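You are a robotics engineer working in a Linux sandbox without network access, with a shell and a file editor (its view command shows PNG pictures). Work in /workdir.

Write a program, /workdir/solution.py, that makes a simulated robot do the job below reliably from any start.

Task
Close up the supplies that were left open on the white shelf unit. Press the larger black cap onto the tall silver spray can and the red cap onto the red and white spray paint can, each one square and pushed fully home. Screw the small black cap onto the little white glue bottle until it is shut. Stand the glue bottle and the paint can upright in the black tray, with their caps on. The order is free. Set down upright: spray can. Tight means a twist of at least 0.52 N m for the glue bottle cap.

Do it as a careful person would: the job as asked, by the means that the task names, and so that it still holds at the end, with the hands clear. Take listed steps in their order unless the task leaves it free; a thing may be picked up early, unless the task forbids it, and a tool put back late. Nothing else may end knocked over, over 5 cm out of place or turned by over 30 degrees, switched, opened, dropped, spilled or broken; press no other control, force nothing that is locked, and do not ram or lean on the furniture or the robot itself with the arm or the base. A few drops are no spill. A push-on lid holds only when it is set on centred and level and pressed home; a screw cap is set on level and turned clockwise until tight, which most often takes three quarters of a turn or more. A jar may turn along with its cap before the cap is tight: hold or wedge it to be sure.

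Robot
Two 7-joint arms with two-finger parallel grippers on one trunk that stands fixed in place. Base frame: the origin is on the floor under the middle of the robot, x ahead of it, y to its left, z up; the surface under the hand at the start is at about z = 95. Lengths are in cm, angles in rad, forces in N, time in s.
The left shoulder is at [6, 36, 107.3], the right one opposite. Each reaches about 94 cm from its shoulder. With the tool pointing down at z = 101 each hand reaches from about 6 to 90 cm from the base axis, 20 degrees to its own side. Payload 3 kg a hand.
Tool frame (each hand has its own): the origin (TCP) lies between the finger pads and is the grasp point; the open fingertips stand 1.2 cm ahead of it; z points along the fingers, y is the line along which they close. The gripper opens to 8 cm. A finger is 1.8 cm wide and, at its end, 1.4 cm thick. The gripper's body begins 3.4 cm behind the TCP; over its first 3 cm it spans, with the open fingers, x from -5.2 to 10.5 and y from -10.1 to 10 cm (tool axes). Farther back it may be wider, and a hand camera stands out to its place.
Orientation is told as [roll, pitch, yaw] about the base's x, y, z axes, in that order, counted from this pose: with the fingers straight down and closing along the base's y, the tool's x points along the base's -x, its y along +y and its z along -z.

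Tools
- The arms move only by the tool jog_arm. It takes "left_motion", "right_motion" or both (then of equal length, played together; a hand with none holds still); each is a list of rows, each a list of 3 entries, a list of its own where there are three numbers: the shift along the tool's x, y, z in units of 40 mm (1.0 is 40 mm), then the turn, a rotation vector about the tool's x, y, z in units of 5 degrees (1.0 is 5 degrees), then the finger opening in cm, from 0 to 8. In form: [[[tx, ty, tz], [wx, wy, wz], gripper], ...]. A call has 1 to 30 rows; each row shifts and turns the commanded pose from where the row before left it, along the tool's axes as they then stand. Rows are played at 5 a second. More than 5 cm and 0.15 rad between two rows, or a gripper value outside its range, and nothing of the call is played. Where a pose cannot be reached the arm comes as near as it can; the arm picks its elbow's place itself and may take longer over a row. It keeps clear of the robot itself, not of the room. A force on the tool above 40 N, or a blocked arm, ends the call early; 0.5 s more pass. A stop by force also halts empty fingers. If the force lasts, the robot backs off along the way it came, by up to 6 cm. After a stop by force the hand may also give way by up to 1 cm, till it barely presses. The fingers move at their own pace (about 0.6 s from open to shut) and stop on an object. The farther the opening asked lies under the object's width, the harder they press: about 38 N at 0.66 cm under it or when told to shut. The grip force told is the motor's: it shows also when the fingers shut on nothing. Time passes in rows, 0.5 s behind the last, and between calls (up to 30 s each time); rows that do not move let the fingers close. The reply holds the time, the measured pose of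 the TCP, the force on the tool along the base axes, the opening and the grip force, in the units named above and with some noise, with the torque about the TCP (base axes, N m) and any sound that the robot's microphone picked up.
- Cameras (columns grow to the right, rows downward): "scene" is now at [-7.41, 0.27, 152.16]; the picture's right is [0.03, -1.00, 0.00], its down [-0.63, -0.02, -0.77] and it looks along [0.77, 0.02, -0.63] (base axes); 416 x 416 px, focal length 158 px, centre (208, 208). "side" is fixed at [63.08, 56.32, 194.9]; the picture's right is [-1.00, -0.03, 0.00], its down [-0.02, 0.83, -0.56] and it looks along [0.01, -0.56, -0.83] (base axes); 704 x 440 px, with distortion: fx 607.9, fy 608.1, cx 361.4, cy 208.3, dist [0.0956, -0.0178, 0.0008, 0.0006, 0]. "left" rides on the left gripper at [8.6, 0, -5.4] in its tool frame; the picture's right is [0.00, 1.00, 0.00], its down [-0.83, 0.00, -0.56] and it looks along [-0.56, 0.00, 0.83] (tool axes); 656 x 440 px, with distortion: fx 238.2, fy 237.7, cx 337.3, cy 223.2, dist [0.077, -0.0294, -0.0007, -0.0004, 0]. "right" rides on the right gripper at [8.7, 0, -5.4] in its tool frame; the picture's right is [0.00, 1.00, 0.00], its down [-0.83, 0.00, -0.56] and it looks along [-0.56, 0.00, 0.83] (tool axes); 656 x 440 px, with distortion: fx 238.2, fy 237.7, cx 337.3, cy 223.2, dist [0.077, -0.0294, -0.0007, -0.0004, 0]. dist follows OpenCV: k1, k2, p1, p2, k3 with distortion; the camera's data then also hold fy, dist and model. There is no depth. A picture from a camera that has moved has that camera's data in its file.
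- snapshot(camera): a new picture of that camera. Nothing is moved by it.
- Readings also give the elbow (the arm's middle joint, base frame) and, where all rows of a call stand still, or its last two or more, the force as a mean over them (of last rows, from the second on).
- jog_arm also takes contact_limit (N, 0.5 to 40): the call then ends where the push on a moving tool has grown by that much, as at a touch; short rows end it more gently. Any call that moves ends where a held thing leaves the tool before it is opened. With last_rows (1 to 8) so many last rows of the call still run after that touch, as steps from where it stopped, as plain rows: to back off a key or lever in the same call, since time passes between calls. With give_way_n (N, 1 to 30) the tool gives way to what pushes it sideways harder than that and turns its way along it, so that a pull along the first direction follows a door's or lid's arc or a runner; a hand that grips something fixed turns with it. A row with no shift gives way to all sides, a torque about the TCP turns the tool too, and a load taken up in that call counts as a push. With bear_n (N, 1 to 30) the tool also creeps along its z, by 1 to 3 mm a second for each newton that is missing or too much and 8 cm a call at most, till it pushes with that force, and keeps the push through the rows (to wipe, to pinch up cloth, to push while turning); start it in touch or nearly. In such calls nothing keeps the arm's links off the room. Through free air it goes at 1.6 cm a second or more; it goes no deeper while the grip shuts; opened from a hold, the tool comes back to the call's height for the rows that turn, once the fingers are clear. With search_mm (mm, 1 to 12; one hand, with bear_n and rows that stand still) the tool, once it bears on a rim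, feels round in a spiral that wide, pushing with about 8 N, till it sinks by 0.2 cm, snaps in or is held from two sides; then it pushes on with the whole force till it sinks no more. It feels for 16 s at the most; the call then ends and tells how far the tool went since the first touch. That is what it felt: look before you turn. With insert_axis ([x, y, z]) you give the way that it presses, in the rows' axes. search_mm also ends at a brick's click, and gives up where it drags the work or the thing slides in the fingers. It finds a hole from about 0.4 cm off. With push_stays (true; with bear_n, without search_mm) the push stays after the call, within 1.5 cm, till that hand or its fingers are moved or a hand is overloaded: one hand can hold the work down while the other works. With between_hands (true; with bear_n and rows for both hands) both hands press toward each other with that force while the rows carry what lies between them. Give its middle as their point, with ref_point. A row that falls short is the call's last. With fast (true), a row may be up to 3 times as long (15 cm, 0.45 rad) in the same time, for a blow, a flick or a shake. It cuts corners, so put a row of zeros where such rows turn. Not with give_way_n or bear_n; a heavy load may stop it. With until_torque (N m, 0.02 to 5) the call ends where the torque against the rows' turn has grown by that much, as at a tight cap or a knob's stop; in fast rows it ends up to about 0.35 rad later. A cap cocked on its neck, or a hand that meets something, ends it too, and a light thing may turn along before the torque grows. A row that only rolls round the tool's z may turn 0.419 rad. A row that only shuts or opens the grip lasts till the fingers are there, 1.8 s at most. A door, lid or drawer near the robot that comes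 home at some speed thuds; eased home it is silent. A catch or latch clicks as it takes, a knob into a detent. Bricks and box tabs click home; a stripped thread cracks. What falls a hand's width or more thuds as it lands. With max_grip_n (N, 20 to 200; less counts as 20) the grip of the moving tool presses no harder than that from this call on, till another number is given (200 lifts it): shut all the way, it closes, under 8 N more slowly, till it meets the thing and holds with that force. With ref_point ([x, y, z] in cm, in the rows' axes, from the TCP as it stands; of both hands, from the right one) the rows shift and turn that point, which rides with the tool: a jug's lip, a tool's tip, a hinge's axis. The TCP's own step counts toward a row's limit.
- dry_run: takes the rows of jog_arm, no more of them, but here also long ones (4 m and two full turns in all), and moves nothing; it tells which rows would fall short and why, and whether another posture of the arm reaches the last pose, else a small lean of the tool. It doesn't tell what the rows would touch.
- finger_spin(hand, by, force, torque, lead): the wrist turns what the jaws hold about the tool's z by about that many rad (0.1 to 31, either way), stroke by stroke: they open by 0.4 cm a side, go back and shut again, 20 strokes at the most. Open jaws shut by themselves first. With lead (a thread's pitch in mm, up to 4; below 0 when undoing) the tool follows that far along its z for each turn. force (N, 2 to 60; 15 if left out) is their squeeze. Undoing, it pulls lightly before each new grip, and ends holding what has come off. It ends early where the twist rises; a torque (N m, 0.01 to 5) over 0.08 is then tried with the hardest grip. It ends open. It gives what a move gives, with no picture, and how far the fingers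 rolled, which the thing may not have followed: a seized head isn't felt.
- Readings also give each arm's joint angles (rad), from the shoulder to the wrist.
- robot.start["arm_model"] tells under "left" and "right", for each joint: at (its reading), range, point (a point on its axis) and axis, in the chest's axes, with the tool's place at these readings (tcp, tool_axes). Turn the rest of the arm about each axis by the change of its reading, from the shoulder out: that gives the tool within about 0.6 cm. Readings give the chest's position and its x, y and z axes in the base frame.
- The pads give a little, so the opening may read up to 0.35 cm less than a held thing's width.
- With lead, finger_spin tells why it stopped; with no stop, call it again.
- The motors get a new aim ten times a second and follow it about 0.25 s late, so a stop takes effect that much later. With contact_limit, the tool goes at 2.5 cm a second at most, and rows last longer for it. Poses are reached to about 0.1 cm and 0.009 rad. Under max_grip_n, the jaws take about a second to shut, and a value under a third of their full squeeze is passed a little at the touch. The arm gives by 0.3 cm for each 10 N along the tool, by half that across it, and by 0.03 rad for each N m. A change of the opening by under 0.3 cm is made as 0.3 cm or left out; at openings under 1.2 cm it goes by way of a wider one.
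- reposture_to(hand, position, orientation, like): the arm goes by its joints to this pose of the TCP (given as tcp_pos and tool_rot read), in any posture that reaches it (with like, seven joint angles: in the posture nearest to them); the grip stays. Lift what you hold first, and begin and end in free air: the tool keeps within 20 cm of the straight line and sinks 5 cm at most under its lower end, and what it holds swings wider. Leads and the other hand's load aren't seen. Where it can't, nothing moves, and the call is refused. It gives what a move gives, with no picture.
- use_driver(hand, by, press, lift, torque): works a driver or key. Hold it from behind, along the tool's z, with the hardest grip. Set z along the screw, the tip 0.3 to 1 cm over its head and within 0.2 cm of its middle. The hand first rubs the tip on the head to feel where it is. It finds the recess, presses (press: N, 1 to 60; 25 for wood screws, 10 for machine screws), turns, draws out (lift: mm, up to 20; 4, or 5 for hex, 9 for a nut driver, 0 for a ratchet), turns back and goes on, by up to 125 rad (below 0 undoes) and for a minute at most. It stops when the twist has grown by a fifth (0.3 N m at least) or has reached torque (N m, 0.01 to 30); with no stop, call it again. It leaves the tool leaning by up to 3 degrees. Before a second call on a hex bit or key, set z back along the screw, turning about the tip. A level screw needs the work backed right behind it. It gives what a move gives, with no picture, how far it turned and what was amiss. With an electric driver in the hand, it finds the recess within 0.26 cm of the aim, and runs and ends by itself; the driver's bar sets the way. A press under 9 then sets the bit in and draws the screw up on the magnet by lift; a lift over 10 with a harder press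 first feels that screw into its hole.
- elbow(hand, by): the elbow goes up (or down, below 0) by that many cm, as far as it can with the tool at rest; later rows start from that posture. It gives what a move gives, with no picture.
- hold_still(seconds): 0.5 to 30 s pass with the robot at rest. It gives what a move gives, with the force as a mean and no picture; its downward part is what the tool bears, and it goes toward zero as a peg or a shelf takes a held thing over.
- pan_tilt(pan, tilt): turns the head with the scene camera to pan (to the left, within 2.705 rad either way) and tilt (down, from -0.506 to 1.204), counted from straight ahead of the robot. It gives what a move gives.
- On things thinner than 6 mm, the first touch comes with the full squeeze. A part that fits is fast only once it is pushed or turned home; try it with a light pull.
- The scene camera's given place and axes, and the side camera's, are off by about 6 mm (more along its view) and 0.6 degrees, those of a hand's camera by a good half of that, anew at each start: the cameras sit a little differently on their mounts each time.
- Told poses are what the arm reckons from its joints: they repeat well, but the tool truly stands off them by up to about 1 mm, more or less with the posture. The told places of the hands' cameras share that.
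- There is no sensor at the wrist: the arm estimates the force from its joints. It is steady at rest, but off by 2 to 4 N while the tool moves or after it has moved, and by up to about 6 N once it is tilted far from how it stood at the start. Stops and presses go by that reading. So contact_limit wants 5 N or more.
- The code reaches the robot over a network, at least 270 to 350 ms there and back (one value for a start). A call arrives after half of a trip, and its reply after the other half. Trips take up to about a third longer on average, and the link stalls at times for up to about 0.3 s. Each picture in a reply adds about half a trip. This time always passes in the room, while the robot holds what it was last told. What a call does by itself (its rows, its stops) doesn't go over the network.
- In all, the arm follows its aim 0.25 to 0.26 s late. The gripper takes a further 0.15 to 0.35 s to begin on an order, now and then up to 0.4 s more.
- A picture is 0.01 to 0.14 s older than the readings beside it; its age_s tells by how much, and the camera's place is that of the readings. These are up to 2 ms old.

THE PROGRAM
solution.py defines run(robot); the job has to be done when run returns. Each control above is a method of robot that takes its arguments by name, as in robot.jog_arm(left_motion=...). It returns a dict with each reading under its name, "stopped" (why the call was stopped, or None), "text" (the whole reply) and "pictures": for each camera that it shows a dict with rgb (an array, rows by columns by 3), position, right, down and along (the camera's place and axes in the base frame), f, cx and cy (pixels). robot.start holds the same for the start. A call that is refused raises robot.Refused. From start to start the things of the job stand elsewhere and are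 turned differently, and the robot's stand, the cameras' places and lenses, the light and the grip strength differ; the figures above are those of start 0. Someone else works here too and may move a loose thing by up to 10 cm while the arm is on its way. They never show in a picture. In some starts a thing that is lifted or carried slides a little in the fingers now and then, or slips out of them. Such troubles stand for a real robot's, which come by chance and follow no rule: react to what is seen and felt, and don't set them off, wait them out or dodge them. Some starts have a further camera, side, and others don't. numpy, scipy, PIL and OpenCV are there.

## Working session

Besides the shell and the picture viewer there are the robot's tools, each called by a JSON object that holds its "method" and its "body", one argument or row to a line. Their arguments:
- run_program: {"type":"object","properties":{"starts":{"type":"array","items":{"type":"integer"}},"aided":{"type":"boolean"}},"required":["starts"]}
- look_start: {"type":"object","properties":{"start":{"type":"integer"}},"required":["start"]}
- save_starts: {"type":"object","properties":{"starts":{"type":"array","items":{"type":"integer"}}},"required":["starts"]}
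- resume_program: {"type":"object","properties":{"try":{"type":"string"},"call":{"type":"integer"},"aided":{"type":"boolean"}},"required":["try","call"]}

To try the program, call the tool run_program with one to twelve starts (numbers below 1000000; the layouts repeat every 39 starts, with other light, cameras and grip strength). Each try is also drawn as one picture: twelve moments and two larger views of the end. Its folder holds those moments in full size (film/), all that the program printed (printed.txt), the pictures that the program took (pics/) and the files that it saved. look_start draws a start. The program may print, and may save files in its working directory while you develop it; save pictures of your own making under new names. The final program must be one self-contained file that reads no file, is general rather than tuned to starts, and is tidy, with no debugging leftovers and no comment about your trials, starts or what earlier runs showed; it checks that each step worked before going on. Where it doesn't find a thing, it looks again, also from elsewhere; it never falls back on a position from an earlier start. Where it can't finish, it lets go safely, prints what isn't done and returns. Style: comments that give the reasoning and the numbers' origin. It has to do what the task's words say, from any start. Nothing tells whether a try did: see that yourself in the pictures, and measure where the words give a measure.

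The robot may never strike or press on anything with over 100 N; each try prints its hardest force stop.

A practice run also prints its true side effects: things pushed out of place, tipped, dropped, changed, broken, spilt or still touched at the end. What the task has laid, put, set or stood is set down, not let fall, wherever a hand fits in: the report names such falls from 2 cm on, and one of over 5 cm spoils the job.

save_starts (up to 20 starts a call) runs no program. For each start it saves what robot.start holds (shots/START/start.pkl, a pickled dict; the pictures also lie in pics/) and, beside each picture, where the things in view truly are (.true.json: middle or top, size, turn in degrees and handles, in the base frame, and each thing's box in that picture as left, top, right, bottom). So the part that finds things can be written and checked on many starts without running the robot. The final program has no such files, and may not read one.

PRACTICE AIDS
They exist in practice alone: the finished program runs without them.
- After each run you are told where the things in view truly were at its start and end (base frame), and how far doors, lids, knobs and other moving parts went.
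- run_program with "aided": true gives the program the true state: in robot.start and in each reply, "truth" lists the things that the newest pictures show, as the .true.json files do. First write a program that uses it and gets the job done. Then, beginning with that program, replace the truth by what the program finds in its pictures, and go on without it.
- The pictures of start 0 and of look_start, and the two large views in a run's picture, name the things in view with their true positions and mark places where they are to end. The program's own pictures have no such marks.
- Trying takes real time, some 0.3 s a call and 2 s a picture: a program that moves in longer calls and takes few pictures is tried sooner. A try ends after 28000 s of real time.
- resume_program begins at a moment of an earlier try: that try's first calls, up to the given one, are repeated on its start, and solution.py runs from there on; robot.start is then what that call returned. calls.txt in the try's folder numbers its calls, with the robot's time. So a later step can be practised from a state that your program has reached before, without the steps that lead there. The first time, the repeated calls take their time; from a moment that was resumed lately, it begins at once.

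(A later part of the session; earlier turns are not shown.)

```bash
cd /workdir && ls && cat build.sh && cat src/a_head.py src/b_arm.py
```

```text
build.sh
cam.py
dev
e.py
ehelp.py
explib.py
kin.py
lib.py
mont.py
pics
runs
shots
snaps.py
solution.py
src
start0
truth.py
v
#!/bin/bash
# usage: build.sh [dev parts...]  -> solution.py ; lib.py is always the plain program
cd /workdir; cat src/[a-z]_*.py > lib.py; cp lib.py solution.py
for p in "$@"; do cat src/dev_$p.py >> solution.py; done
"""Cap two spray cans and a glue bottle, then stand the bottle and the paint can in the tray.

The program has four layers: a model of the arms, vision that fits known shapes to the
pictures, a planner that keeps the arms clear of what was seen, and the job itself.
Lengths are in cm, forces in N and angles in rad unless a name or comment says degrees.
"""
import heapq
import itertools
import warnings

import cv2
import numpy as np
from scipy.ndimage import maximum_filter
from scipy.spatial.transform import Rotation

UP = np.array([0.0, 0.0, 1.0])
TOP = 95.0                  # height of the shelf unit's top, from the task
TOP_SIZE = (127, 64)        # its length and depth, measured in the pictures
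HANDS = ("left", "right")


def unit(v):
    return v / (np.linalg.norm(v, axis=-1, keepdims=True) + 1e-9)


def about_z(angle):
    c, s = np.cos(angle), np.sin(angle)
    o = 0 * c
    return np.stack([c, -s, o, s, c, o, o, o, o + 1], -1).reshape(np.shape(c) + (3, 3))


def about_y(angle):
    c, s = np.cos(angle), np.sin(angle)
    o = 0 * c
    return np.stack([c, o, s, o, o + 1, o, -s, o, c], -1).reshape(np.shape(c) + (3, 3))


def turned(rotation_vector):
    return Rotation.from_rotvec(rotation_vector).as_matrix()


def turn_of(matrix):
    return Rotation.from_matrix(matrix).as_rotvec()


# ---------------------------------------------------------------------------------------------
# The arms
# ---------------------------------------------------------------------------------------------

# Link lengths, as robot.start["arm_model"] gives them: shoulder to elbow, elbow to wrist and
# wrist to TCP, each in its own link's axes. The left arm's joints 1, 3, 5 and 7 count backwards.
UPPER_ARM = np.array([8.25, 0.0, 31.6])
FOREARM = np.array([-8.25, 0.0, 38.4])
WRIST = np.array([-8.8, 0.0, 20.7])
SHOULDER = {"left": np.array([6.0, 36.0, 107.3]), "right": np.array([6.0, -36.0, 107.3])}
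JOINT_SIGN = {"left": np.array([-1.0, 1, -1, 1, -1, 1, -1]), "right": np.ones(7)}
JOINT_LOW = np.array([-2.862, -1.728, -2.862, 0.105, -2.862, -0.576, -3.648])
JOINT_HIGH = np.array([2.862, 1.728, 2.862, 3.037, 2.862, 3.124, 2.077])
FINGERS_DOWN = np.diag([-1.0, 1.0, -1.0])     # the tool's axes at roll = pitch = yaw = 0

# The gripper as balls (x, y, z, radius) in the tool's axes, after the sizes in the task.
GRIPPER_BALLS = np.array(
    [(x, y, -4.5, 1.15) for x in (-1.0, 1.0) for y in np.linspace(-9.2, 9.2, 9)]      # palm
    + [(0.0, y, -8.4, 2.6) for y in np.linspace(-7.9, 7.9, 5)]                        # body
    + [(-3.5, 0.0, -6.4, 2.4)]                                                        # its box
    + [(0.0, 0.0, z, 4.8) for z in (-14.0, -18.0, -22.0)]                             # flange
    + [(0.0, y, -13.0, 2.8) for y in (-7.0, 7.0)]                                     # plug
    + [(4.4, 0.0, -8.8, 1.3), (6.6, 0.0, -7.7, 1.3), (9.2, 0.0, -6.4, 2.2)])          # camera
# One finger; y counts from the face of its pad.
FINGER_BALLS = np.array([(0.0, 0.7, 0.3, 1.15), (0.0, 1.3, -1.2, 1.3), (0.0, 1.5, -2.6, 1.4)])
# The forearm in the axes of its last link; it bulges to one side, taken here as both.
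FOREARM_BALLS = np.array(
    [(0.0, 0.0, 0.0, 6.2), (0.0, 0.0, -22.0, 6.3), (0.0, 0.0, -30.0, 6.3)]
    + [(0.0, s * y, z, r) for s in (-1, 1) for y, z, r in ((7.0, 0.0, 6.0), (7.5, -8.5, 4.5), (5.5, -16.0, 5.0))])


def tool_axes(heading, lean):
    """Axes of a tool whose jaws close level. Its camera lies behind it along `heading`;
    a positive lean tips the fingers ahead, a negative one back, under the camera."""
    return about_z(heading) @ about_y(-np.asarray(lean, float)) @ FINGERS_DOWN


def links(hand, q):
    """Place and axes of the TCP, and the inner points of the arm, for any array of postures."""
    q = np.asarray(q) * JOINT_SIGN[hand]
    r1 = about_z(q[..., 0])
    r3 = r1 @ about_y(q[..., 1]) @ about_z(q[..., 2])
    r4 = r3 @ about_y(q[..., 3])
    r5 = r4 @ about_z(q[..., 4])
    r6 = r5 @ about_y(q[..., 5])
    elbow = SHOULDER[hand] + r3 @ UPPER_ARM
    wrist = elbow + r4 @ FOREARM
    joint_axes = [r1[..., 2], r1[..., 1], r3[..., 2], r3[..., 1], r5[..., 2], r5[..., 1], r6[..., 2]]
    return dict(tcp=wrist + r6 @ WRIST, axes=r6 @ about_z(q[..., 6]), elbow=elbow, wrist=wrist,
                forearm=r5, joint_axes=np.stack(joint_axes, -2))


def slack(q):
    """How far the joint nearest to one of its stops is from it."""
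    return np.minimum(q - JOINT_LOW, JOINT_HIGH - q).min(-1)


def postures(hand, tcp, axes, step=0.06):
    """All postures that put the tool there, in closed form for each angle of the last joint."""
    q7 = np.arange(JOINT_LOW[6], JOINT_HIGH[6], step) * JOINT_SIGN[hand][6]
    r6 = axes @ about_z(-q7)
    span = tcp - r6 @ WRIST - SHOULDER[hand]
    a, b = np.linalg.norm(UPPER_ARM), np.linalg.norm(FOREARM)
    straight = np.arccos(UPPER_ARM @ FOREARM / (a * b))
    with np.errstate(invalid="ignore"):
        q4 = straight + np.arccos(((span * span).sum(1) - a * a - b * b) / (2 * a * b))
        span4 = about_y(-q4) @ UPPER_ARM + FOREARM
        span6 = np.einsum("nji,nj->ni", r6, span)
        spread = np.arccos(span4[:, 2] / np.hypot(span6[:, 0], span6[:, 2]))
    found = []
    for side in (1, -1):
        q6 = (np.arctan2(-span6[:, 0], span6[:, 2]) + side * spread + 1.5) % (2 * np.pi) - 1.5
        span5 = np.einsum("nij,nj->ni", about_y(q6), span6)
        q5 = np.arctan2(span5[:, 1], -span5[:, 0])
        r3 = r6 @ about_y(-q6) @ about_z(-q5) @ about_y(-q4)
        for s in (1, -1):
            found.append(np.stack([np.arctan2(s * r3[:, 1, 2], s * r3[:, 0, 2]),
                                   s * np.arccos(np.clip(r3[:, 2, 2], -1, 1)),
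                                   np.arctan2(s * r3[:, 2, 1], -s * r3[:, 2, 0]), q4, q5, q6, q7], 1))
    q = np.concatenate(found) * JOINT_SIGN[hand]
    return q[slack(q) > 0.05]


def follow(hand, q, tcp, axes, steps=4):
    """Move postures toward tool poses by the least joint motion, as jog_arm does.
    Returns the postures and whether each one got there."""
    q = np.array(q, float)
    for _ in range(steps + 1):
        arm = links(hand, q)
        pivots = np.stack([arm["elbow"] * 0 + SHOULDER[hand]] * 3 + [arm["elbow"]] + [arm["wrist"]] * 2
                          + [arm["tcp"]], -2)
        spin = arm["joint_axes"] * JOINT_SIGN[hand][:, None]
        # 30 cm of shift weigh as much as 1 rad of turn.
        jacobian = np.concatenate([np.cross(spin, arm["tcp"][..., None, :] - pivots) / 30, spin], -1)
        twist = 0.5 * np.cross(arm["axes"], axes, axis=-2).sum(-1)
        miss = np.concatenate([(tcp - arm["tcp"]) / 30, twist], -1)
        normal = jacobian.swapaxes(-1, -2) @ jacobian + 1e-4 * np.eye(6)
        change = (jacobian @ np.linalg.solve(normal, miss[..., None]))[..., 0]
        q += change / np.maximum(1, abs(change).max(-1, keepdims=True) / 0.4)
    return q, np.linalg.norm(miss, axis=-1) < 0.004


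def gripper_balls(opening):
    fingers = [(FINGER_BALLS + [0, opening / 2, 0, 0]) * [1, side, 1, 1] for side in (1, -1)]
    return np.concatenate(fingers + [GRIPPER_BALLS])


def placed(balls, origin, axes):
    """Balls given in a frame, for any array of such frames, in base axes."""
    centres = balls[:, :3] @ axes.swapaxes(-1, -2) + origin[..., None, :]
    return np.concatenate([centres, np.broadcast_to(balls[:, 3:], centres.shape[:-1] + (1,))], -1)


def arm_balls(hand, arm):
    """Balls that cover the arm from the shoulder to the wrist."""
    share = np.array([0.0, 0.35, 0.7, 1.0])[:, None]
    upper = SHOULDER[hand] + share * (arm["elbow"] - SHOULDER[hand])[..., None, :]
    upper = np.concatenate([upper, np.full(upper.shape[:-1] + (1,), 9.0)], -1)
    return np.concatenate([placed(FOREARM_BALLS, arm["wrist"], arm["forearm"]), upper], -2)
```

```bash
cd /workdir && cat src/c_shapes.py src/d_vision.py
```

```text
# ---------------------------------------------------------------------------------------------
# The things
# ---------------------------------------------------------------------------------------------

class Turned:
    """A round shape. Each row of its profile, from the foot up, gives a radius, a height, whether
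    that ring shows as a line, and the colour of the surface from there to the next row."""

    def __init__(self, *profile):
        self.profile = profile
        self.r, self.h = np.array([row[:2] for row in profile], float).T
        self.radius, self.height = self.r.max(), self.h.max()
        # Outward normal (radial, axial) of the foot and of each band of the surface.
        self.normals = np.r_[[[0.0, -1.0]], unit(np.stack([np.diff(self.h), -np.diff(self.r)], 1))]

    def topped(self, cap, seat):
        """This shape with `cap` on it, the cap's rim at the height `seat`."""
        below = [row for row in self.profile if row[1] < seat - 0.05]
        neck = (np.interp(seat, self.h, self.r), seat, False, None)
        return Turned(*below, neck, *[(r, h + seat, line, colour) for r, h, line, colour in cap.profile])

    def frame(self, foot, axes, eye):
        """For each foot: axes toward the eye, across and up the shape, and the eye's place in them."""
        to_eye = eye - foot
        up = np.broadcast_to(axes[..., 2], to_eye.shape)
        height = (to_eye * up).sum(-1, keepdims=True)
        level = to_eye - height * up + 1e-4 * axes[..., 0]
        toward = unit(level)
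        frame = np.stack([toward, np.cross(up, toward), up], -2).astype(np.float32)
        return frame, np.linalg.norm(level, axis=-1, keepdims=True), height

    def outline(self, foot, axes, eye, pitch):
        """Points about `pitch` apart on the lines that the eye sees of the shape standing at each
        foot: its rings and its flanks. Gives the points, their tangents and which of them count."""
        frame, away, above = self.frame(foot, axes, eye)
        points, tangents, shown = [], [], []
        for k, (r, h, line, _) in enumerate(self.profile[:-1]):
            count = 4 * int(np.ceil(np.pi * max(r, 1.5) / pitch / 2))
            angle = (np.arange(count) + 0.5) * 2 * np.pi / count
            c, s = np.cos(angle), np.sin(angle)
            lower, upper = (nr * (away * c - r) + nh * (above - h) > 0 for nr, nh in self.normals[k:k + 2])
            points.append(np.stack([r * c, r * s, h + 0 * c], -1))
            tangents.append(np.stack([-s, c, 0 * c], -1))
            # A ring without a line of its own shows only where the surface turns away from the eye.
            shown.append((lower | upper) if line else (lower ^ upper))
            nr, nh = self.normals[k + 1]
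            dr, dh = self.r[k + 1] - r, self.h[k + 1] - h
            if nr > 0.2 and dh > 0.4 * pitch:
                c = (r * nr - (above - h) * nh) / (away * nr)
                count = int(np.ceil(min(dh / pitch, 25)))
                share = np.tile((np.arange(count) + 0.5) / count, 2)
                s = np.sqrt(np.maximum(1 - c * c, 0)) * np.repeat([1, -1], count)
                radius, o = r + share * dr, 0 * s
                points.append(np.stack([radius * c, radius * s, h + share * dh + o], -1))
                tangents.append(unit(np.stack([dr * c + o, dr * s, dh + o], -1)))
                shown.append(s != 0)
        points, tangents = (np.concatenate([np.broadcast_to(a, m.shape + (3,)) for a, m in zip(parts, shown)],
                                           -2, dtype=np.float32) @ frame for parts in (points, tangents))
        return points + foot[..., None, :].astype(np.float32), tangents, np.concatenate(shown, -1)

    def patches(self, foot, axes, eye):
        """Points on the coloured surfaces, their colours, and how large each patch looks."""
        frame, away, above = self.frame(foot, axes, eye)
        rows = [(k, share, angle) for k, row in enumerate(self.profile[:-1]) if row[3]
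                for share in (0.3, 0.7) for angle in (-2.2, -0.7, 0.0, 0.7, 2.2)]
        k, share, angle = (np.array(column) for column in zip(*rows))
        dr, dh = np.diff(self.r)[k], np.diff(self.h)[k]
        r, h = self.r[k] + share * dr, self.h[k] + share * dh
        facing = dh * (away * np.cos(angle) - r) - dr * (above - h)
        points = np.stack([r * np.cos(angle), r * np.sin(angle), h], -1).astype(np.float32) @ frame
        return points + foot[..., None, :], [self.profile[i][3] for i in k], np.maximum(facing, 0) * r

    def distance(self, local):
        """From points in the shape's own axes to the cylinder that just holds it."""
        out = np.stack([np.hypot(local[..., 0], local[..., 1]) - self.radius,
                        abs(local[..., 2] - self.height / 2) - self.height / 2], -1)
        return np.linalg.norm(np.maximum(out, 0), axis=-1) + np.minimum(out.max(-1), 0)

    def hides(self, foot, axes, points, eye):
        """Which of the points lie behind the shape, as seen from the eye."""
        start, way = (points - foot) @ axes, (eye - points) @ axes
        a = (way[:, :2] ** 2).sum(1) + 1e-6
        middle = -(start[:, :2] * way[:, :2]).sum(1) / a
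        half = np.sqrt(np.maximum(middle ** 2 + (self.radius ** 2 - (start[:, :2] ** 2).sum(1)) / a, 0))
        ends = np.sort((np.array([0, self.height]) - start[:, 2:]) / (way[:, 2:] + 1e-6), 1)
        first = np.maximum(np.maximum(middle - half, ends[:, 0]), 0)
        last = np.minimum(np.minimum(middle + half, ends[:, 1]), 1)
        t = first[:, None] + (last - first)[:, None] * np.linspace(0.04, 0.96, 12)
        inside = start[:, None] + t[..., None] * way[:, None]
        depth = np.interp(inside[..., 2], self.h, self.r) - np.hypot(inside[..., 0], inside[..., 1])
        return (last - first > 0.003) & (depth.max(1) > 0.04)


class Tub:
    """The tray: an open box with a lip and rounded corners, its long side along its own y."""
    half = np.array([10.05, 15.55])     # to the outside of the lip
    inner = np.array([8.5, 14.0])     # to the inside of the walls, at the floor
    height, floor, radius = 7.0, 0.7, 18.0

    def outline(self, foot, axes, eye, pitch):
        points, tangents = [], []
        for k in (0, 1):
            along = np.arange(2.0 - self.half[k], self.half[k] - 1.9, 2 * pitch)    # short of the corners
            for side in (1, -1):
                points.append(np.outer(along, np.eye(3)[k]) + side * self.half[1 - k] * np.eye(3)[1 - k])
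                tangents.append(np.tile(np.eye(3)[k], (len(along), 1)))
        points, tangents = np.concatenate(points) + (self.height - 0.2) * UP, np.concatenate(tangents)
        points = points @ axes.swapaxes(-1, -2) + foot[..., None, :]
        tangents = np.broadcast_to(tangents @ axes.swapaxes(-1, -2), points.shape)
        return points, tangents, np.ones(points.shape[:-1], bool)

    def patches(self, foot, axes, eye):
        grid = np.array([(x, y, self.height) for x in np.linspace(-8, 8, 4) for y in np.linspace(-13.5, 13.5, 5)])
        points = grid @ axes.swapaxes(-1, -2) + foot[..., None, :]
        return points, ["black"] * len(grid), np.ones(points.shape[:-1])

    def distance(self, local):
        """From points in the tray's own axes to its walls or its floor."""
        outside = np.linalg.norm(np.maximum(abs(local[..., :2]) - self.half, 0), axis=-1)
        inside = np.maximum((self.inner - abs(local[..., :2])).min(-1), 0)
        return np.minimum(np.hypot(outside + inside, np.maximum(local[..., 2] - self.height, 0)),
                          np.hypot(outside, np.maximum(local[..., 2] - self.floor, 0)))

    def hides(self, foot, axes, points, eye):
        """A point under the lip is hidden if the line of sight passes through a wall."""
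        start, way = (points - foot) @ axes, (eye - points) @ axes
        reach = np.clip((self.height - 0.3 - start[:, 2]) / np.maximum(way[:, 2], 1e-6), 0, 1)
        path = start[:, None] + (reach[:, None] * np.linspace(0, 1, 10))[..., None] * way[:, None]
        within = (abs(path[..., :2]) < self.half - 0.6).all(-1)
        return within.any(1) & ~within.all(1)


# Profiles measured in close pictures from the hand cameras, to about 0.5 mm.
HAIR_CAN = Turned((2.8, 0, True, "silver"), (2.8, 23.95, True, "silver"), (1.95, 25.95, True, None),
                  (0.6, 26.3, False, None), (0.88, 26.8, True, "white"), (0.88, 28.1, False, "white"),
                  (0, 28.15, False, None))
HAIR_CAP = Turned((2.82, 0, True, "black"), (2.82, 3.95, False, None), (2.55, 4.38, True, "black"),
                  (0, 4.4, False, None))
PAINT_CAN = Turned((3.3, 0, False, None), (3.3, 0.35, True, "red"), (3.3, 2.0, False, "white"),
                   (3.28, 14.45, True, "silver"), (2.65, 15.65, False, None), (1.9, 16.25, False, None),
                   (1.4, 16.5, False, None), (0.8, 16.52, False, None), (0.8, 17.8, False, "white"),
                   (0, 17.9, False, None))
PAINT_CAP = Turned((3.2, 0, True, "red"), (3.2, 4.7, False, None), (2.9, 5.12, False, "red"),
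                   (0, 5.15, False, None))
BOTTLE = Turned((2.1, 0, True, "white"), (2.1, 7.0, False, "white"), (1.87, 8.85, True, "black"),
                (1.62, 9.2, True, "white"), (1.57, 10.68, False, None), (1.45, 10.7, True, None),
                (0, 10.71, False, None))
BOTTLE_CAP = Turned((1.88, 0, True, "black"), (1.88, 1.6, False, "black"), (0, 1.62, False, None))
TRAY = Tub()


class Thing:
    """A shape with the place of its foot's middle and its axes; foot is None until it is found."""

    def __init__(self, name, shape):
        self.name, self.shape = name, shape
        self.foot, self.axes = None, np.eye(3)

    def at(self, foot, axes=None):
        copy = Thing(self.name, self.shape)
        copy.foot, copy.axes = np.array(foot, float), self.axes if axes is None else axes
        return copy


def overlap(first, second):
    """Whether two things on the top would have to stand in each other."""
    if first.shape is TRAY:
        first, second = second, first
    local = (first.foot + first.axes[:, 2] * first.shape.height / 2 - second.foot) @ second.axes
    if second.shape is TRAY:
        return (abs(local[:2]) < TRAY.half - 1).all()
    return second.shape.distance(local * [1, 1, 0]) < first.shape.radius - 1


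# ---------------------------------------------------------------------------------------------
# Vision
# ---------------------------------------------------------------------------------------------

CAMERAS = ("left", "right", "scene")
# The task's figures for how far each camera may be shifted and turned on its mount.
MOUNT_DOUBT = np.array([[0.35] * 3 + [0.006] * 3] * 2 + [[0.8] * 3 + [0.01] * 3])


def ramp(value, zero, one):
    return np.clip((value - zero) / (one - zero), 0, 1)


def sample(image, pixels, border=0.0):
    """The image's values at an array of sub-pixel places."""
    grid = np.ascontiguousarray(pixels, np.float32).reshape(-1, pixels.shape[-2], 2)
    values = cv2.remap(image, grid, None, cv2.INTER_LINEAR, borderValue=(border,) * 4)
    return values.reshape(pixels.shape[:-1] + image.shape[2:])


class View:
    """A picture with its camera. `balls` cover the robot, whose pixels are left out."""

    def __init__(self, camera, picture, balls):
        self.camera, self.rgb = camera, np.asarray(picture["rgb"])
        self.told = (np.array(picture["position"], float),
                     np.array([picture["right"], picture["down"], picture["along"]], float).T)
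        self.eye, self.axes = self.told
        self.focal = np.array([picture["f"], picture.get("fy", picture["f"])], np.float32)
        self.centre = np.array([picture["cx"], picture["cy"]], np.float32)
        self.lens = np.array(picture.get("dist", np.zeros(5)), np.float32)
        # In logarithms an edge is equally strong in any exposure; the 15 keeps the grain of black down.
        self.tones = np.log(cv2.GaussianBlur(self.rgb.astype(np.float32), (0, 0), 0.7) + 15)
        # A blurred edge keeps its place only in linear light, so exact fits undo the camera's gamma.
        self.light = cv2.GaussianBlur((self.rgb.astype(np.float32) / 255) ** 2.2, (0, 0), 0.7)
        self.free = self.uncovered(balls)
        self.maps = None

    def remount(self, mounts):
        """Correct the told place of the camera by its shift and turn on its mount."""
        (eye, axes), mount = self.told, mounts[CAMERAS.index(self.camera)]
        self.eye, self.axes = eye + axes @ mount[:3], axes @ turned(mount[3:])

    def rays(self, pixels):
        """Lines of sight in the camera's own axes."""
        matrix = np.array([[self.focal[0], 0, self.centre[0]], [0, self.focal[1], self.centre[1]], [0, 0, 1]])
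        flat = cv2.undistortPoints(np.array(pixels, float).reshape(-1, 1, 2), matrix, self.lens)[:, 0]
        return np.c_[flat, np.ones(len(flat))]

    def uncovered(self, balls):
        rows, columns = self.rgb.shape[:2]
        grid = np.stack(np.meshgrid(np.arange(1.5, columns, 4), np.arange(1.5, rows, 4)), -1)
        to_ball = (balls[:, :3] - self.eye) @ self.axes
        distance = np.linalg.norm(to_ball, axis=1)
        keep = (distance > 1.25 * balls[:, 3]) & (to_ball[:, 2] > 0)       # not the camera's own housing
        edge = np.sqrt(1 - (balls[keep, 3] / distance[keep]) ** 2)
        covered = (unit(self.rays(grid)) @ unit(to_ball[keep]).T > edge).any(1).reshape(grid.shape[:2])
        free = cv2.resize((~covered).astype(np.float32), (columns, rows))
        free[:3] = free[-3:] = free[:, :3] = free[:, -3:] = 0
        return free

    def project(self, points):
        local = (points - self.eye).astype(np.float32) @ self.axes.astype(np.float32)
        depth = np.maximum(local[..., 2], 0.01)
        x, y = local[..., 0] / depth, local[..., 1] / depth
        r2 = np.minimum(x * x + y * y, 3.0)       # past the corners the lens formula would fold back
        k1, k2, p1, p2 = self.lens[:4]
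        scale = 1 + r2 * (k1 + k2 * r2) + 2 * np.clip(p1 * y + p2 * x, -0.1, 0.1)
        return np.stack([x * scale + p2 * r2, y * scale + p1 * r2], -1) * self.focal + self.centre

    def pixel_size(self, place):
        return np.linalg.norm(place - self.eye) / self.focal[0]

    def features(self, top):
        """Maps of edge direction and of the four colours, the latter judged against the white top."""
        if self.maps is None:
            dx, dy = (cv2.Sobel(self.tones, -1, a, 1 - a) / 8 for a in (1, 0))
            # Doubling the angle lets light-dark and dark-light edges count alike and clutter cancel.
            power = (dx * dx + dy * dy).sum(2)
            doubled = np.stack([(dx * dx - dy * dy).sum(2), 2 * (dx * dy).sum(2)], -1)
            edges = cv2.GaussianBlur(doubled / (power + 0.05 ** 2)[..., None], (0, 0), 1.5)
            pixels = self.project(top.spots(3, 2))
            on_top = sample(self.tones, pixels)[sample(self.free, pixels) > 0.9]
            white = np.percentile(on_top if len(on_top) > 30 else self.tones.reshape(-1, 3), 60, axis=0)
            relative = self.tones - white.astype(np.float32)
            light, red = relative.mean(2), ramp(relative[..., 0] - relative[..., 1], 0.25, 0.55)
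            self.maps = dict(edges=edges, red=red, black=ramp(light, -0.3, -0.75) * (1 - red),
                             white=ramp(light, -0.8, -0.35) * (1 - red),
                             silver=ramp(light, -1.4, -0.9) * (1 - red))
        return self.maps


class Top:
    """The top of the shelf unit. Its x runs along it away from the robot; the wall is at -y."""

    def __init__(self, views):
        """Lay the pictures onto the top's plane and find the light rectangle of its size."""
        middle, reach = np.array([90.0, 0.0, TOP]), 130
        grid = np.moveaxis(np.mgrid[-reach:reach, -reach:reach, :1][..., 0], 0, -1).astype(np.float32)
        # Edge directions are cubed to make them selective while they keep their sign.
        moments = 0
        for view in views:
            pixels = view.project(grid + middle)
            light = np.where(sample(view.free, pixels) > 0.9, sample(view.tones.min(2), pixels), np.nan)
            dx, dy = np.nan_to_num(np.gradient(light))
            dx, dy = np.array([dx, dy]) / np.sqrt(dx * dx + dy * dy + 0.003)
            moments = moments + np.stack([dx ** 3, 3 * dx * dx * dy, 3 * dx * dy * dy, dy ** 3], -1)
        length, depth = TOP_SIZE
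        self.score = -np.inf
        for angle in np.radians(np.arange(-60, 120)):
            axes = about_z(angle)
            laid = sample(moments, (grid[..., :2] @ axes[:2, :2].T + reach)[..., ::-1])
            ends, sides = ((laid @ [c ** 3, c * c * s, c * s * s, s ** 3]).cumsum(1 - k)
                           for k, (c, s) in enumerate(axes[:2, :2].T))
            ends, sides = ends[:, depth:] - ends[:, :-depth], sides[length:] - sides[:-length]
            score = ends[:-length] - ends[length:] + sides[:, :-depth] - sides[:, depth:]
            if score.max() > self.score:
                i, j = np.unravel_index(score.argmax(), score.shape)
                self.score, self.axes = score.max(), axes
                self.middle = middle + axes @ [i + length / 2 - reach, j + depth / 2 - reach, 0]

    def local(self, points):
        return (points - self.middle) @ self.axes

    def inset(self, points):
        """How far inside the top's edge the points lie."""
        return (np.array(TOP_SIZE) / 2 - abs(self.local(points)[..., :2])).min(-1)

    def grid(self, pitch, inset):
        x, y = (np.arange(inset - size / 2, size / 2 - inset, pitch) for size in TOP_SIZE)
        return np.stack(np.meshgrid(x, y, [0.0], indexing="ij"), -1)[:, :, 0] @ self.axes.T + self.middle

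    def spots(self, pitch, inset):
        return self.grid(pitch, inset).reshape(-1, 3)


def colour_match(shape, foot, axes, view, top, hidden=None):
    """How well the picture has the shape's colours where they belong, from 0 to 1."""
    points, colours, weight = shape.patches(foot, axes, view.eye)
    pixels = view.project(points)
    weight = weight * sample(view.free, pixels)
    if hidden:
        weight = weight * ~hidden(points)
    total = count = 0
    for colour in set(colours):
        part = np.array(colours) == colour
        size = weight[..., part].sum(-1) + 1e-6
        # Each colour has a like say, however small its area, as long as it shows at all.
        say = np.minimum(size / (weight.sum(-1) + 1e-3) * 12, 1)
        total = total + say * (sample(view.features(top)[colour], pixels[..., part, :])
                               * weight[..., part]).sum(-1) / size
        count = count + say
    return (total + 0.005) / (count + 0.01)


def rough_match(shape, feet, axes, views, top):
    """A score, tolerant to about 0.5 cm, for the shape standing at each of many places."""
    total = weights = 0
    for view in views:
        points, tangents, shown = shape.outline(feet, axes, view.eye, 1.8)
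        pixels = view.project(points)
        tx, ty = np.moveaxis(unit(view.project(points + 0.1 * tangents) - pixels), -1, 0)
        edges = sample(view.features(top)["edges"], pixels)
        counted = shown * sample(view.free, pixels)
        along = ((edges[..., 0] * (ty * ty - tx * tx) - edges[..., 1] * 2 * tx * ty) * counted).sum(-1)
        weight = counted.sum(-1) / (shown.sum(-1) + 1e-6)
        total = total + weight * along / (counted.sum(-1) + 1e-6) * colour_match(shape, feet, axes, view, top)
        weights = weights + weight
    return total / (weights + 0.5)


def candidates(shape, axes, views, top, count, pitch=0.8, level=TOP):
    """The likeliest places of a shape on the top, with their scores."""
    grid = top.grid(pitch, 1.0) + (level - TOP) * UP
    feet = grid.reshape(-1, 3)
    score = np.concatenate([rough_match(shape, part, axes, views, top) for part in np.array_split(feet, 8)])
    score = score.reshape(grid.shape[:2])
    peaks = np.flatnonzero(score == maximum_filter(score, 5))
    return [(score.flat[i], feet[i]) for i in peaks[np.argsort(-score.flat[peaks])[:count]]]


# What a fit may change, as the doubt about each shift (cm) and each turn (rad) in base axes.
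STANDING = np.array([3.0, 3.0, 0, 0, 0, 0])
LYING = np.array([3.0, 3.0, 0, 0, 0, 0.5])


def hidden_by(things, eye):
    return lambda points: np.any([t.shape.hides(t.foot, t.axes, points, eye) for t in things], 0)


def edge_search(thing, view, others, reach):
    """Look `reach` pixels to both sides of each visible outline point. Gives the offsets looked at,
    the edge strength there, and by how many pixels each shift and turn would move the point."""
    pitch = max(0.3, 4 * view.pixel_size(thing.foot + thing.axes[:, 2] * thing.shape.height))
    points, tangents, shown = thing.shape.outline(thing.foot, thing.axes, view.eye, pitch)
    points, tangents = points[shown], tangents[shown]
    shown = ~hidden_by([thing], view.eye)(points)
    whole = shown.sum()
    shown &= (sample(view.free, view.project(points)) > 0.99) & ~hidden_by(others, view.eye)(points)
    if shown.sum() < 6:
        return None
    points, tangents = points[shown], tangents[shown]
    pixels = view.project(points)
    along = unit(view.project(points + 0.05 * tangents) - pixels)
    across = along[:, ::-1] * [1, -1]
    offsets = np.arange(-reach - 1, reach + 1.1, 0.5)
    line = pixels[:, None] + offsets[:, None] * across[:, None]
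    light = sum(sample(view.light, line + k * along[:, None]) for k in (-1.5, 0, 1.5)) / 3
    strength = np.linalg.norm(np.diff(light[:, 1:] + light[:, :-1], axis=1) / (light.mean(1)[:, None] + 0.015), axis=-1)
    shift = np.stack([((view.project(points + 0.1 * e) - pixels) * across).sum(1) / 0.1 for e in np.eye(3)], 1)
    return offsets[1:-1], strength, np.c_[shift, np.cross(points - thing.foot, shift)], shown.sum() / whole


def nearest_edges(offsets, strength, width):
    """Offset and trust of the edge that best answers each point, nearer ones preferred."""
    left, mid, right = strength[:, :-2], strength[:, 1:-1], strength[:, 2:]
    # An edge of 8 % a pixel stands well out of the grain and of soft shadows.
    trust = ((mid >= left) & (mid > right)) * mid ** 2 / (mid ** 2 + 0.08 ** 2)
    pick = (np.arange(len(mid)), (trust * mid ** 0.5 * np.exp(-0.5 * (offsets[1:-1] / width) ** 2)).argmax(1))
    bend = np.maximum(2 * mid[pick] - left[pick] - right[pick], 1e-6)
    return offsets[1:-1][pick[1]] + np.clip(0.25 * (right[pick] - left[pick]) / bend, -0.25, 0.25), trust[pick]


def robust_step(rows, miss, trust, width, known, off):
    """Least squares for rows @ change = miss, deaf to misses far over `width`. The unknowns
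    stand `off` from what was known before, with the inverse covariance `known`."""
    change = np.zeros(len(off))
    for _ in range(4):
        weight = trust / (1 + ((miss - rows @ change) / width) ** 2) ** 2
        change = np.linalg.solve(rows.T @ (rows * weight[:, None]) + known, rows.T @ (weight * miss) - known @ off)
    return change


def fit(thing, views, others, top, doubt=STANDING, reach=0.8):
    """Move a thing's outline onto the edges in the pictures, first by trying all shifts within
    `reach`, then by least squares. The copy that is returned has `match`, the share of its outline
    and colour that was confirmed, and `shown`, in how many whole views' worth it could be seen."""
    thing = thing.at(thing.foot)
    steps = np.linspace(-reach, reach, 17)
    shifts = np.stack(np.meshgrid(steps, steps, [0.0]), -1).reshape(-1, 3)
    votes = -0.01 * np.linalg.norm(shifts, axis=1)
    for view in views:
        pixels = int(min(1.5 * reach / view.pixel_size(thing.foot + thing.axes[:, 2] * thing.shape.height), 30))
        found = edge_search(thing, view, others, pixels + 2)
        if found:
            offsets, strength, moves, _ = found
            strength = strength / (strength.max(1, keepdims=True) + 0.1)
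            index = np.clip(np.round((moves[:, :3] @ shifts.T - offsets[0]) * 2), 0, len(offsets) - 1)
            votes += np.take_along_axis(strength, index.astype(int), 1).sum(0)
    thing.foot += shifts[votes.argmax()]

    done = np.zeros(6)
    for width in (2.5, 1.8, 1.3, 1.0):
        found = [(view, edge_search(thing, view, others, 5)) for view in views]
        found = [(view, *nearest_edges(*f[:2], width), *f[2:]) for view, f in found if f]
        if not found:
            thing.match = thing.shown = 0.0
            return thing
        miss, trust, moves = (np.concatenate([f[k] for f in found]) for k in (1, 2, 3))
        change = robust_step(moves * doubt, miss, trust, width, np.eye(6), done)
        done += change
        thing.foot += (change * doubt)[:3]
        thing.axes = turned((change * doubt)[3:]) @ thing.axes
    shares = np.array([f[4] for f in found])
    matches = [np.mean(trust * np.exp(-0.5 * (miss / 1.0) ** 2))
               * colour_match(thing.shape, thing.foot, thing.axes, view, top, hidden_by(others, view.eye))
               for view, miss, trust, _, _ in found]
    thing.shown, thing.match = shares.sum(), shares @ matches / (shares.sum() + 0.1)
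    return thing


def calibrate(things, views, mounts):
    """Fit the cameras' mounts and the places of standing things together. The arms' poses are exact
    and the things' sizes known, so views that disagree about a thing betray the mounts."""
    size = mounts.size + 2 * len(things)
    known = np.diag([1.0] * mounts.size + [0.1] * 2 * len(things))
    for width in (2.5, 2.0, 1.6, 1.3, 1.0, 1.0):
        rows, misses, trusts = [], [], []
        for view, (k, thing) in itertools.product(views, enumerate(things)):
            found = edge_search(thing, view, [t for t in things if t is not thing], 5)
            if found:
                c, shift = CAMERAS.index(view.camera), found[2][:, :3]
                turn = found[2][:, 3:] + np.cross(thing.foot - view.eye, shift)
                row = np.zeros((len(shift), size))
                row[:, 6 * c:6 * c + 6] = -np.c_[shift @ view.axes, turn @ view.axes] * MOUNT_DOUBT[c]
                row[:, mounts.size + 2 * k:mounts.size + 2 * k + 2] = shift[:, :2]
                miss, trust = nearest_edges(*found[:2], width)
                rows.append(row), misses.append(miss), trusts.append(trust)
        if not rows:
            break
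        off = np.r_[(mounts / MOUNT_DOUBT).ravel(), np.zeros(2 * len(things))]
        change = robust_step(*map(np.concatenate, (rows, misses, trusts)), 1.5 * width, known, off)
        mounts = mounts + change[:mounts.size].reshape(mounts.shape) * MOUNT_DOUBT
        for thing, shift in zip(things, change[mounts.size:].reshape(-1, 2)):
            thing.foot = thing.foot + [*shift, 0]
        for view in views:
            view.remount(mounts)
    return mounts


def search(thing, views, others, top):
    """The best fit of a standing thing anywhere on the top that the others leave free."""
    tray = thing.shape is TRAY
    turns = about_z(np.radians(np.arange(0, 180, 10))) if tray else [np.eye(3)]
    guesses = [(score, thing.at(foot, axes)) for axes in turns
               for score, foot in candidates(thing.shape, axes, views, top, 12, 1.6 if tray else 0.8)]
    guesses = [guess for _, guess in sorted(guesses, key=lambda g: -g[0])
               if not any(overlap(guess, other) for other in others)]
    fits = [fit(guess, views, others, top, LYING if tray else STANDING) for guess in guesses[:5]]
    if tray:
        fits = [fit(guess, views, others, top, LYING) for guess in fits]
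    return sorted(fits, key=lambda found: -found.match)
```

```bash
cd /workdir; cat dev/data.py dev/t8.py; ls dev runs | head -100
```

```text
import pickle,glob,json,time
from lib import *
NAMES={'hair spray can':HAIR_CAN,'hair spray cap':HAIR_CAP,'spray can':PAINT_CAN,'lid':PAINT_CAP,'glue bottle':BOTTLE,'glue bottle cap':BOTTLE_CAP,'black tray':TRAY}
def robot_balls(Q,W):
    B=[]
    for h in HANDS:
        a=links(h,Q[h]); B+=[placed(gripper_balls(W[h]),a['tcp'],a['axes']),arm_balls(h,a)]
    return np.concatenate(B)
def load(run):
    L=pickle.load(open(f'/workdir/runs/{run}/log.pkl','rb')); V=[]; T={}
    for t,r in L:
        if t[0]=='snap' and t[1]!='side':
            v=View(t[1],r['pictures'][t[1]],robot_balls(r['_q'],r.get('_w',{'left':8,'right':8}))); v.truth={x['name']:x for x in r['truth']}; v.tag=t[2]; v.rec=r; V.append(v)
            for x in r['truth']: T.setdefault(x['name'],x)
    return V,T
SURV=[f'011_start{s}' for s in range(100,112)]+[f'010_start{s}' for s in (0,1,3,4,14,29)]
def loadcal(run):
    V,T=load(run); M=pickle.load(open(f"/workdir/runs/{run}/oracle.pkl","rb"))
    for v in V: v.remount(M)
    return V,T,Top(V[:3])
def draw(thing,v,others=(),size=290,edges=True):
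    P,_,sh=thing.shape.outline(thing.foot,thing.axes,v.eye,max(.3,4*v.pixel_size(thing.foot+thing.axes[:,2]*thing.shape.height))); P=P[sh]
    P=P[~hidden_by([thing]+list(others),v.eye)(P)]; uv=v.project(P); ok=sample(v.free,uv)>.99; uv=uv[ok]
    if len(uv)<3: return np.zeros((size,size,3),np.uint8)
    c=(uv.max(0)+uv.min(0))/2; s=size/((uv.max(0)-uv.min(0)).max()*1.15+8)
    A=np.array([[s,0,size/2-s*c[0]],[0,s,size/2-s*c[1]]]); im=cv2.warpAffine(v.rgb,A,(size,size),flags=cv2.INTER_CUBIC); im=(255*(im/255.)**.75).astype(np.uint8)
    for p in uv@A[:,:2].T+A[:,2]: cv2.circle(im,tuple(int(x*16) for x in p),20,(0,255,0),-1,cv2.LINE_AA,4)
    return im
from data import *
import sys
ORDER=['lid','hair spray cap','spray can','black tray','hair spray can','glue bottle','glue bottle cap']
for run in SURV[::2]:
    V,T,top=loadcal(run); W=eval(sys.argv[1]); th=[]; out=[]; t=time.time()
    for n in ORDER:
        f=search(Thing(n,NAMES[n]),W,th,top)
        e=[np.linalg.norm(x.foot[:2]-T[n]['centre'][:2]) for x in f]; k=int(np.argmin(e)); th.append(f[k])
        b=[x for x,d in zip(f,e) if d>1.5]
        out.append(f"{'' if e[0]<1.5 else '!!'}e{e[k]*10:.0f} {f[k].match:.2f}/"+(f"{b[0].match:.2f}@{top.local(b[0].foot)[:2].round().astype(int).tolist()}s{b[0].shown:.0f}" if b else ''))
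        if n=='black tray': out[-1]+=f" y{(np.degrees(turn_of(f[k].axes)[2])-T[n]['yaw']+90)%180-90:.0f}"
    print(run[9:],'|'.join(out[1:]).replace(', ',','))
dev:
cal0.py
cal_start0.npy
cloud.py
data.py
prof.py
prof2.py
rect.py
t1.py
t2.py
t3.py
t4.py
t5.py
t6.py
t7.py
t8.py
t9.py
tab0.py
tab1.py
tab2.py
tables.json

runs:
003_start0
004_start0
005_start0
006_start0
007_start0
008_start0
009_start0
009_start117
009_start39
009_start78
010_start0
010_start1
010_start14
010_start29
010_start3
010_start4
011_start100
011_start101
011_start102
011_start103
011_start104
011_start105
011_start106
011_start107
011_start108
011_start109
011_start110
011_start111
```

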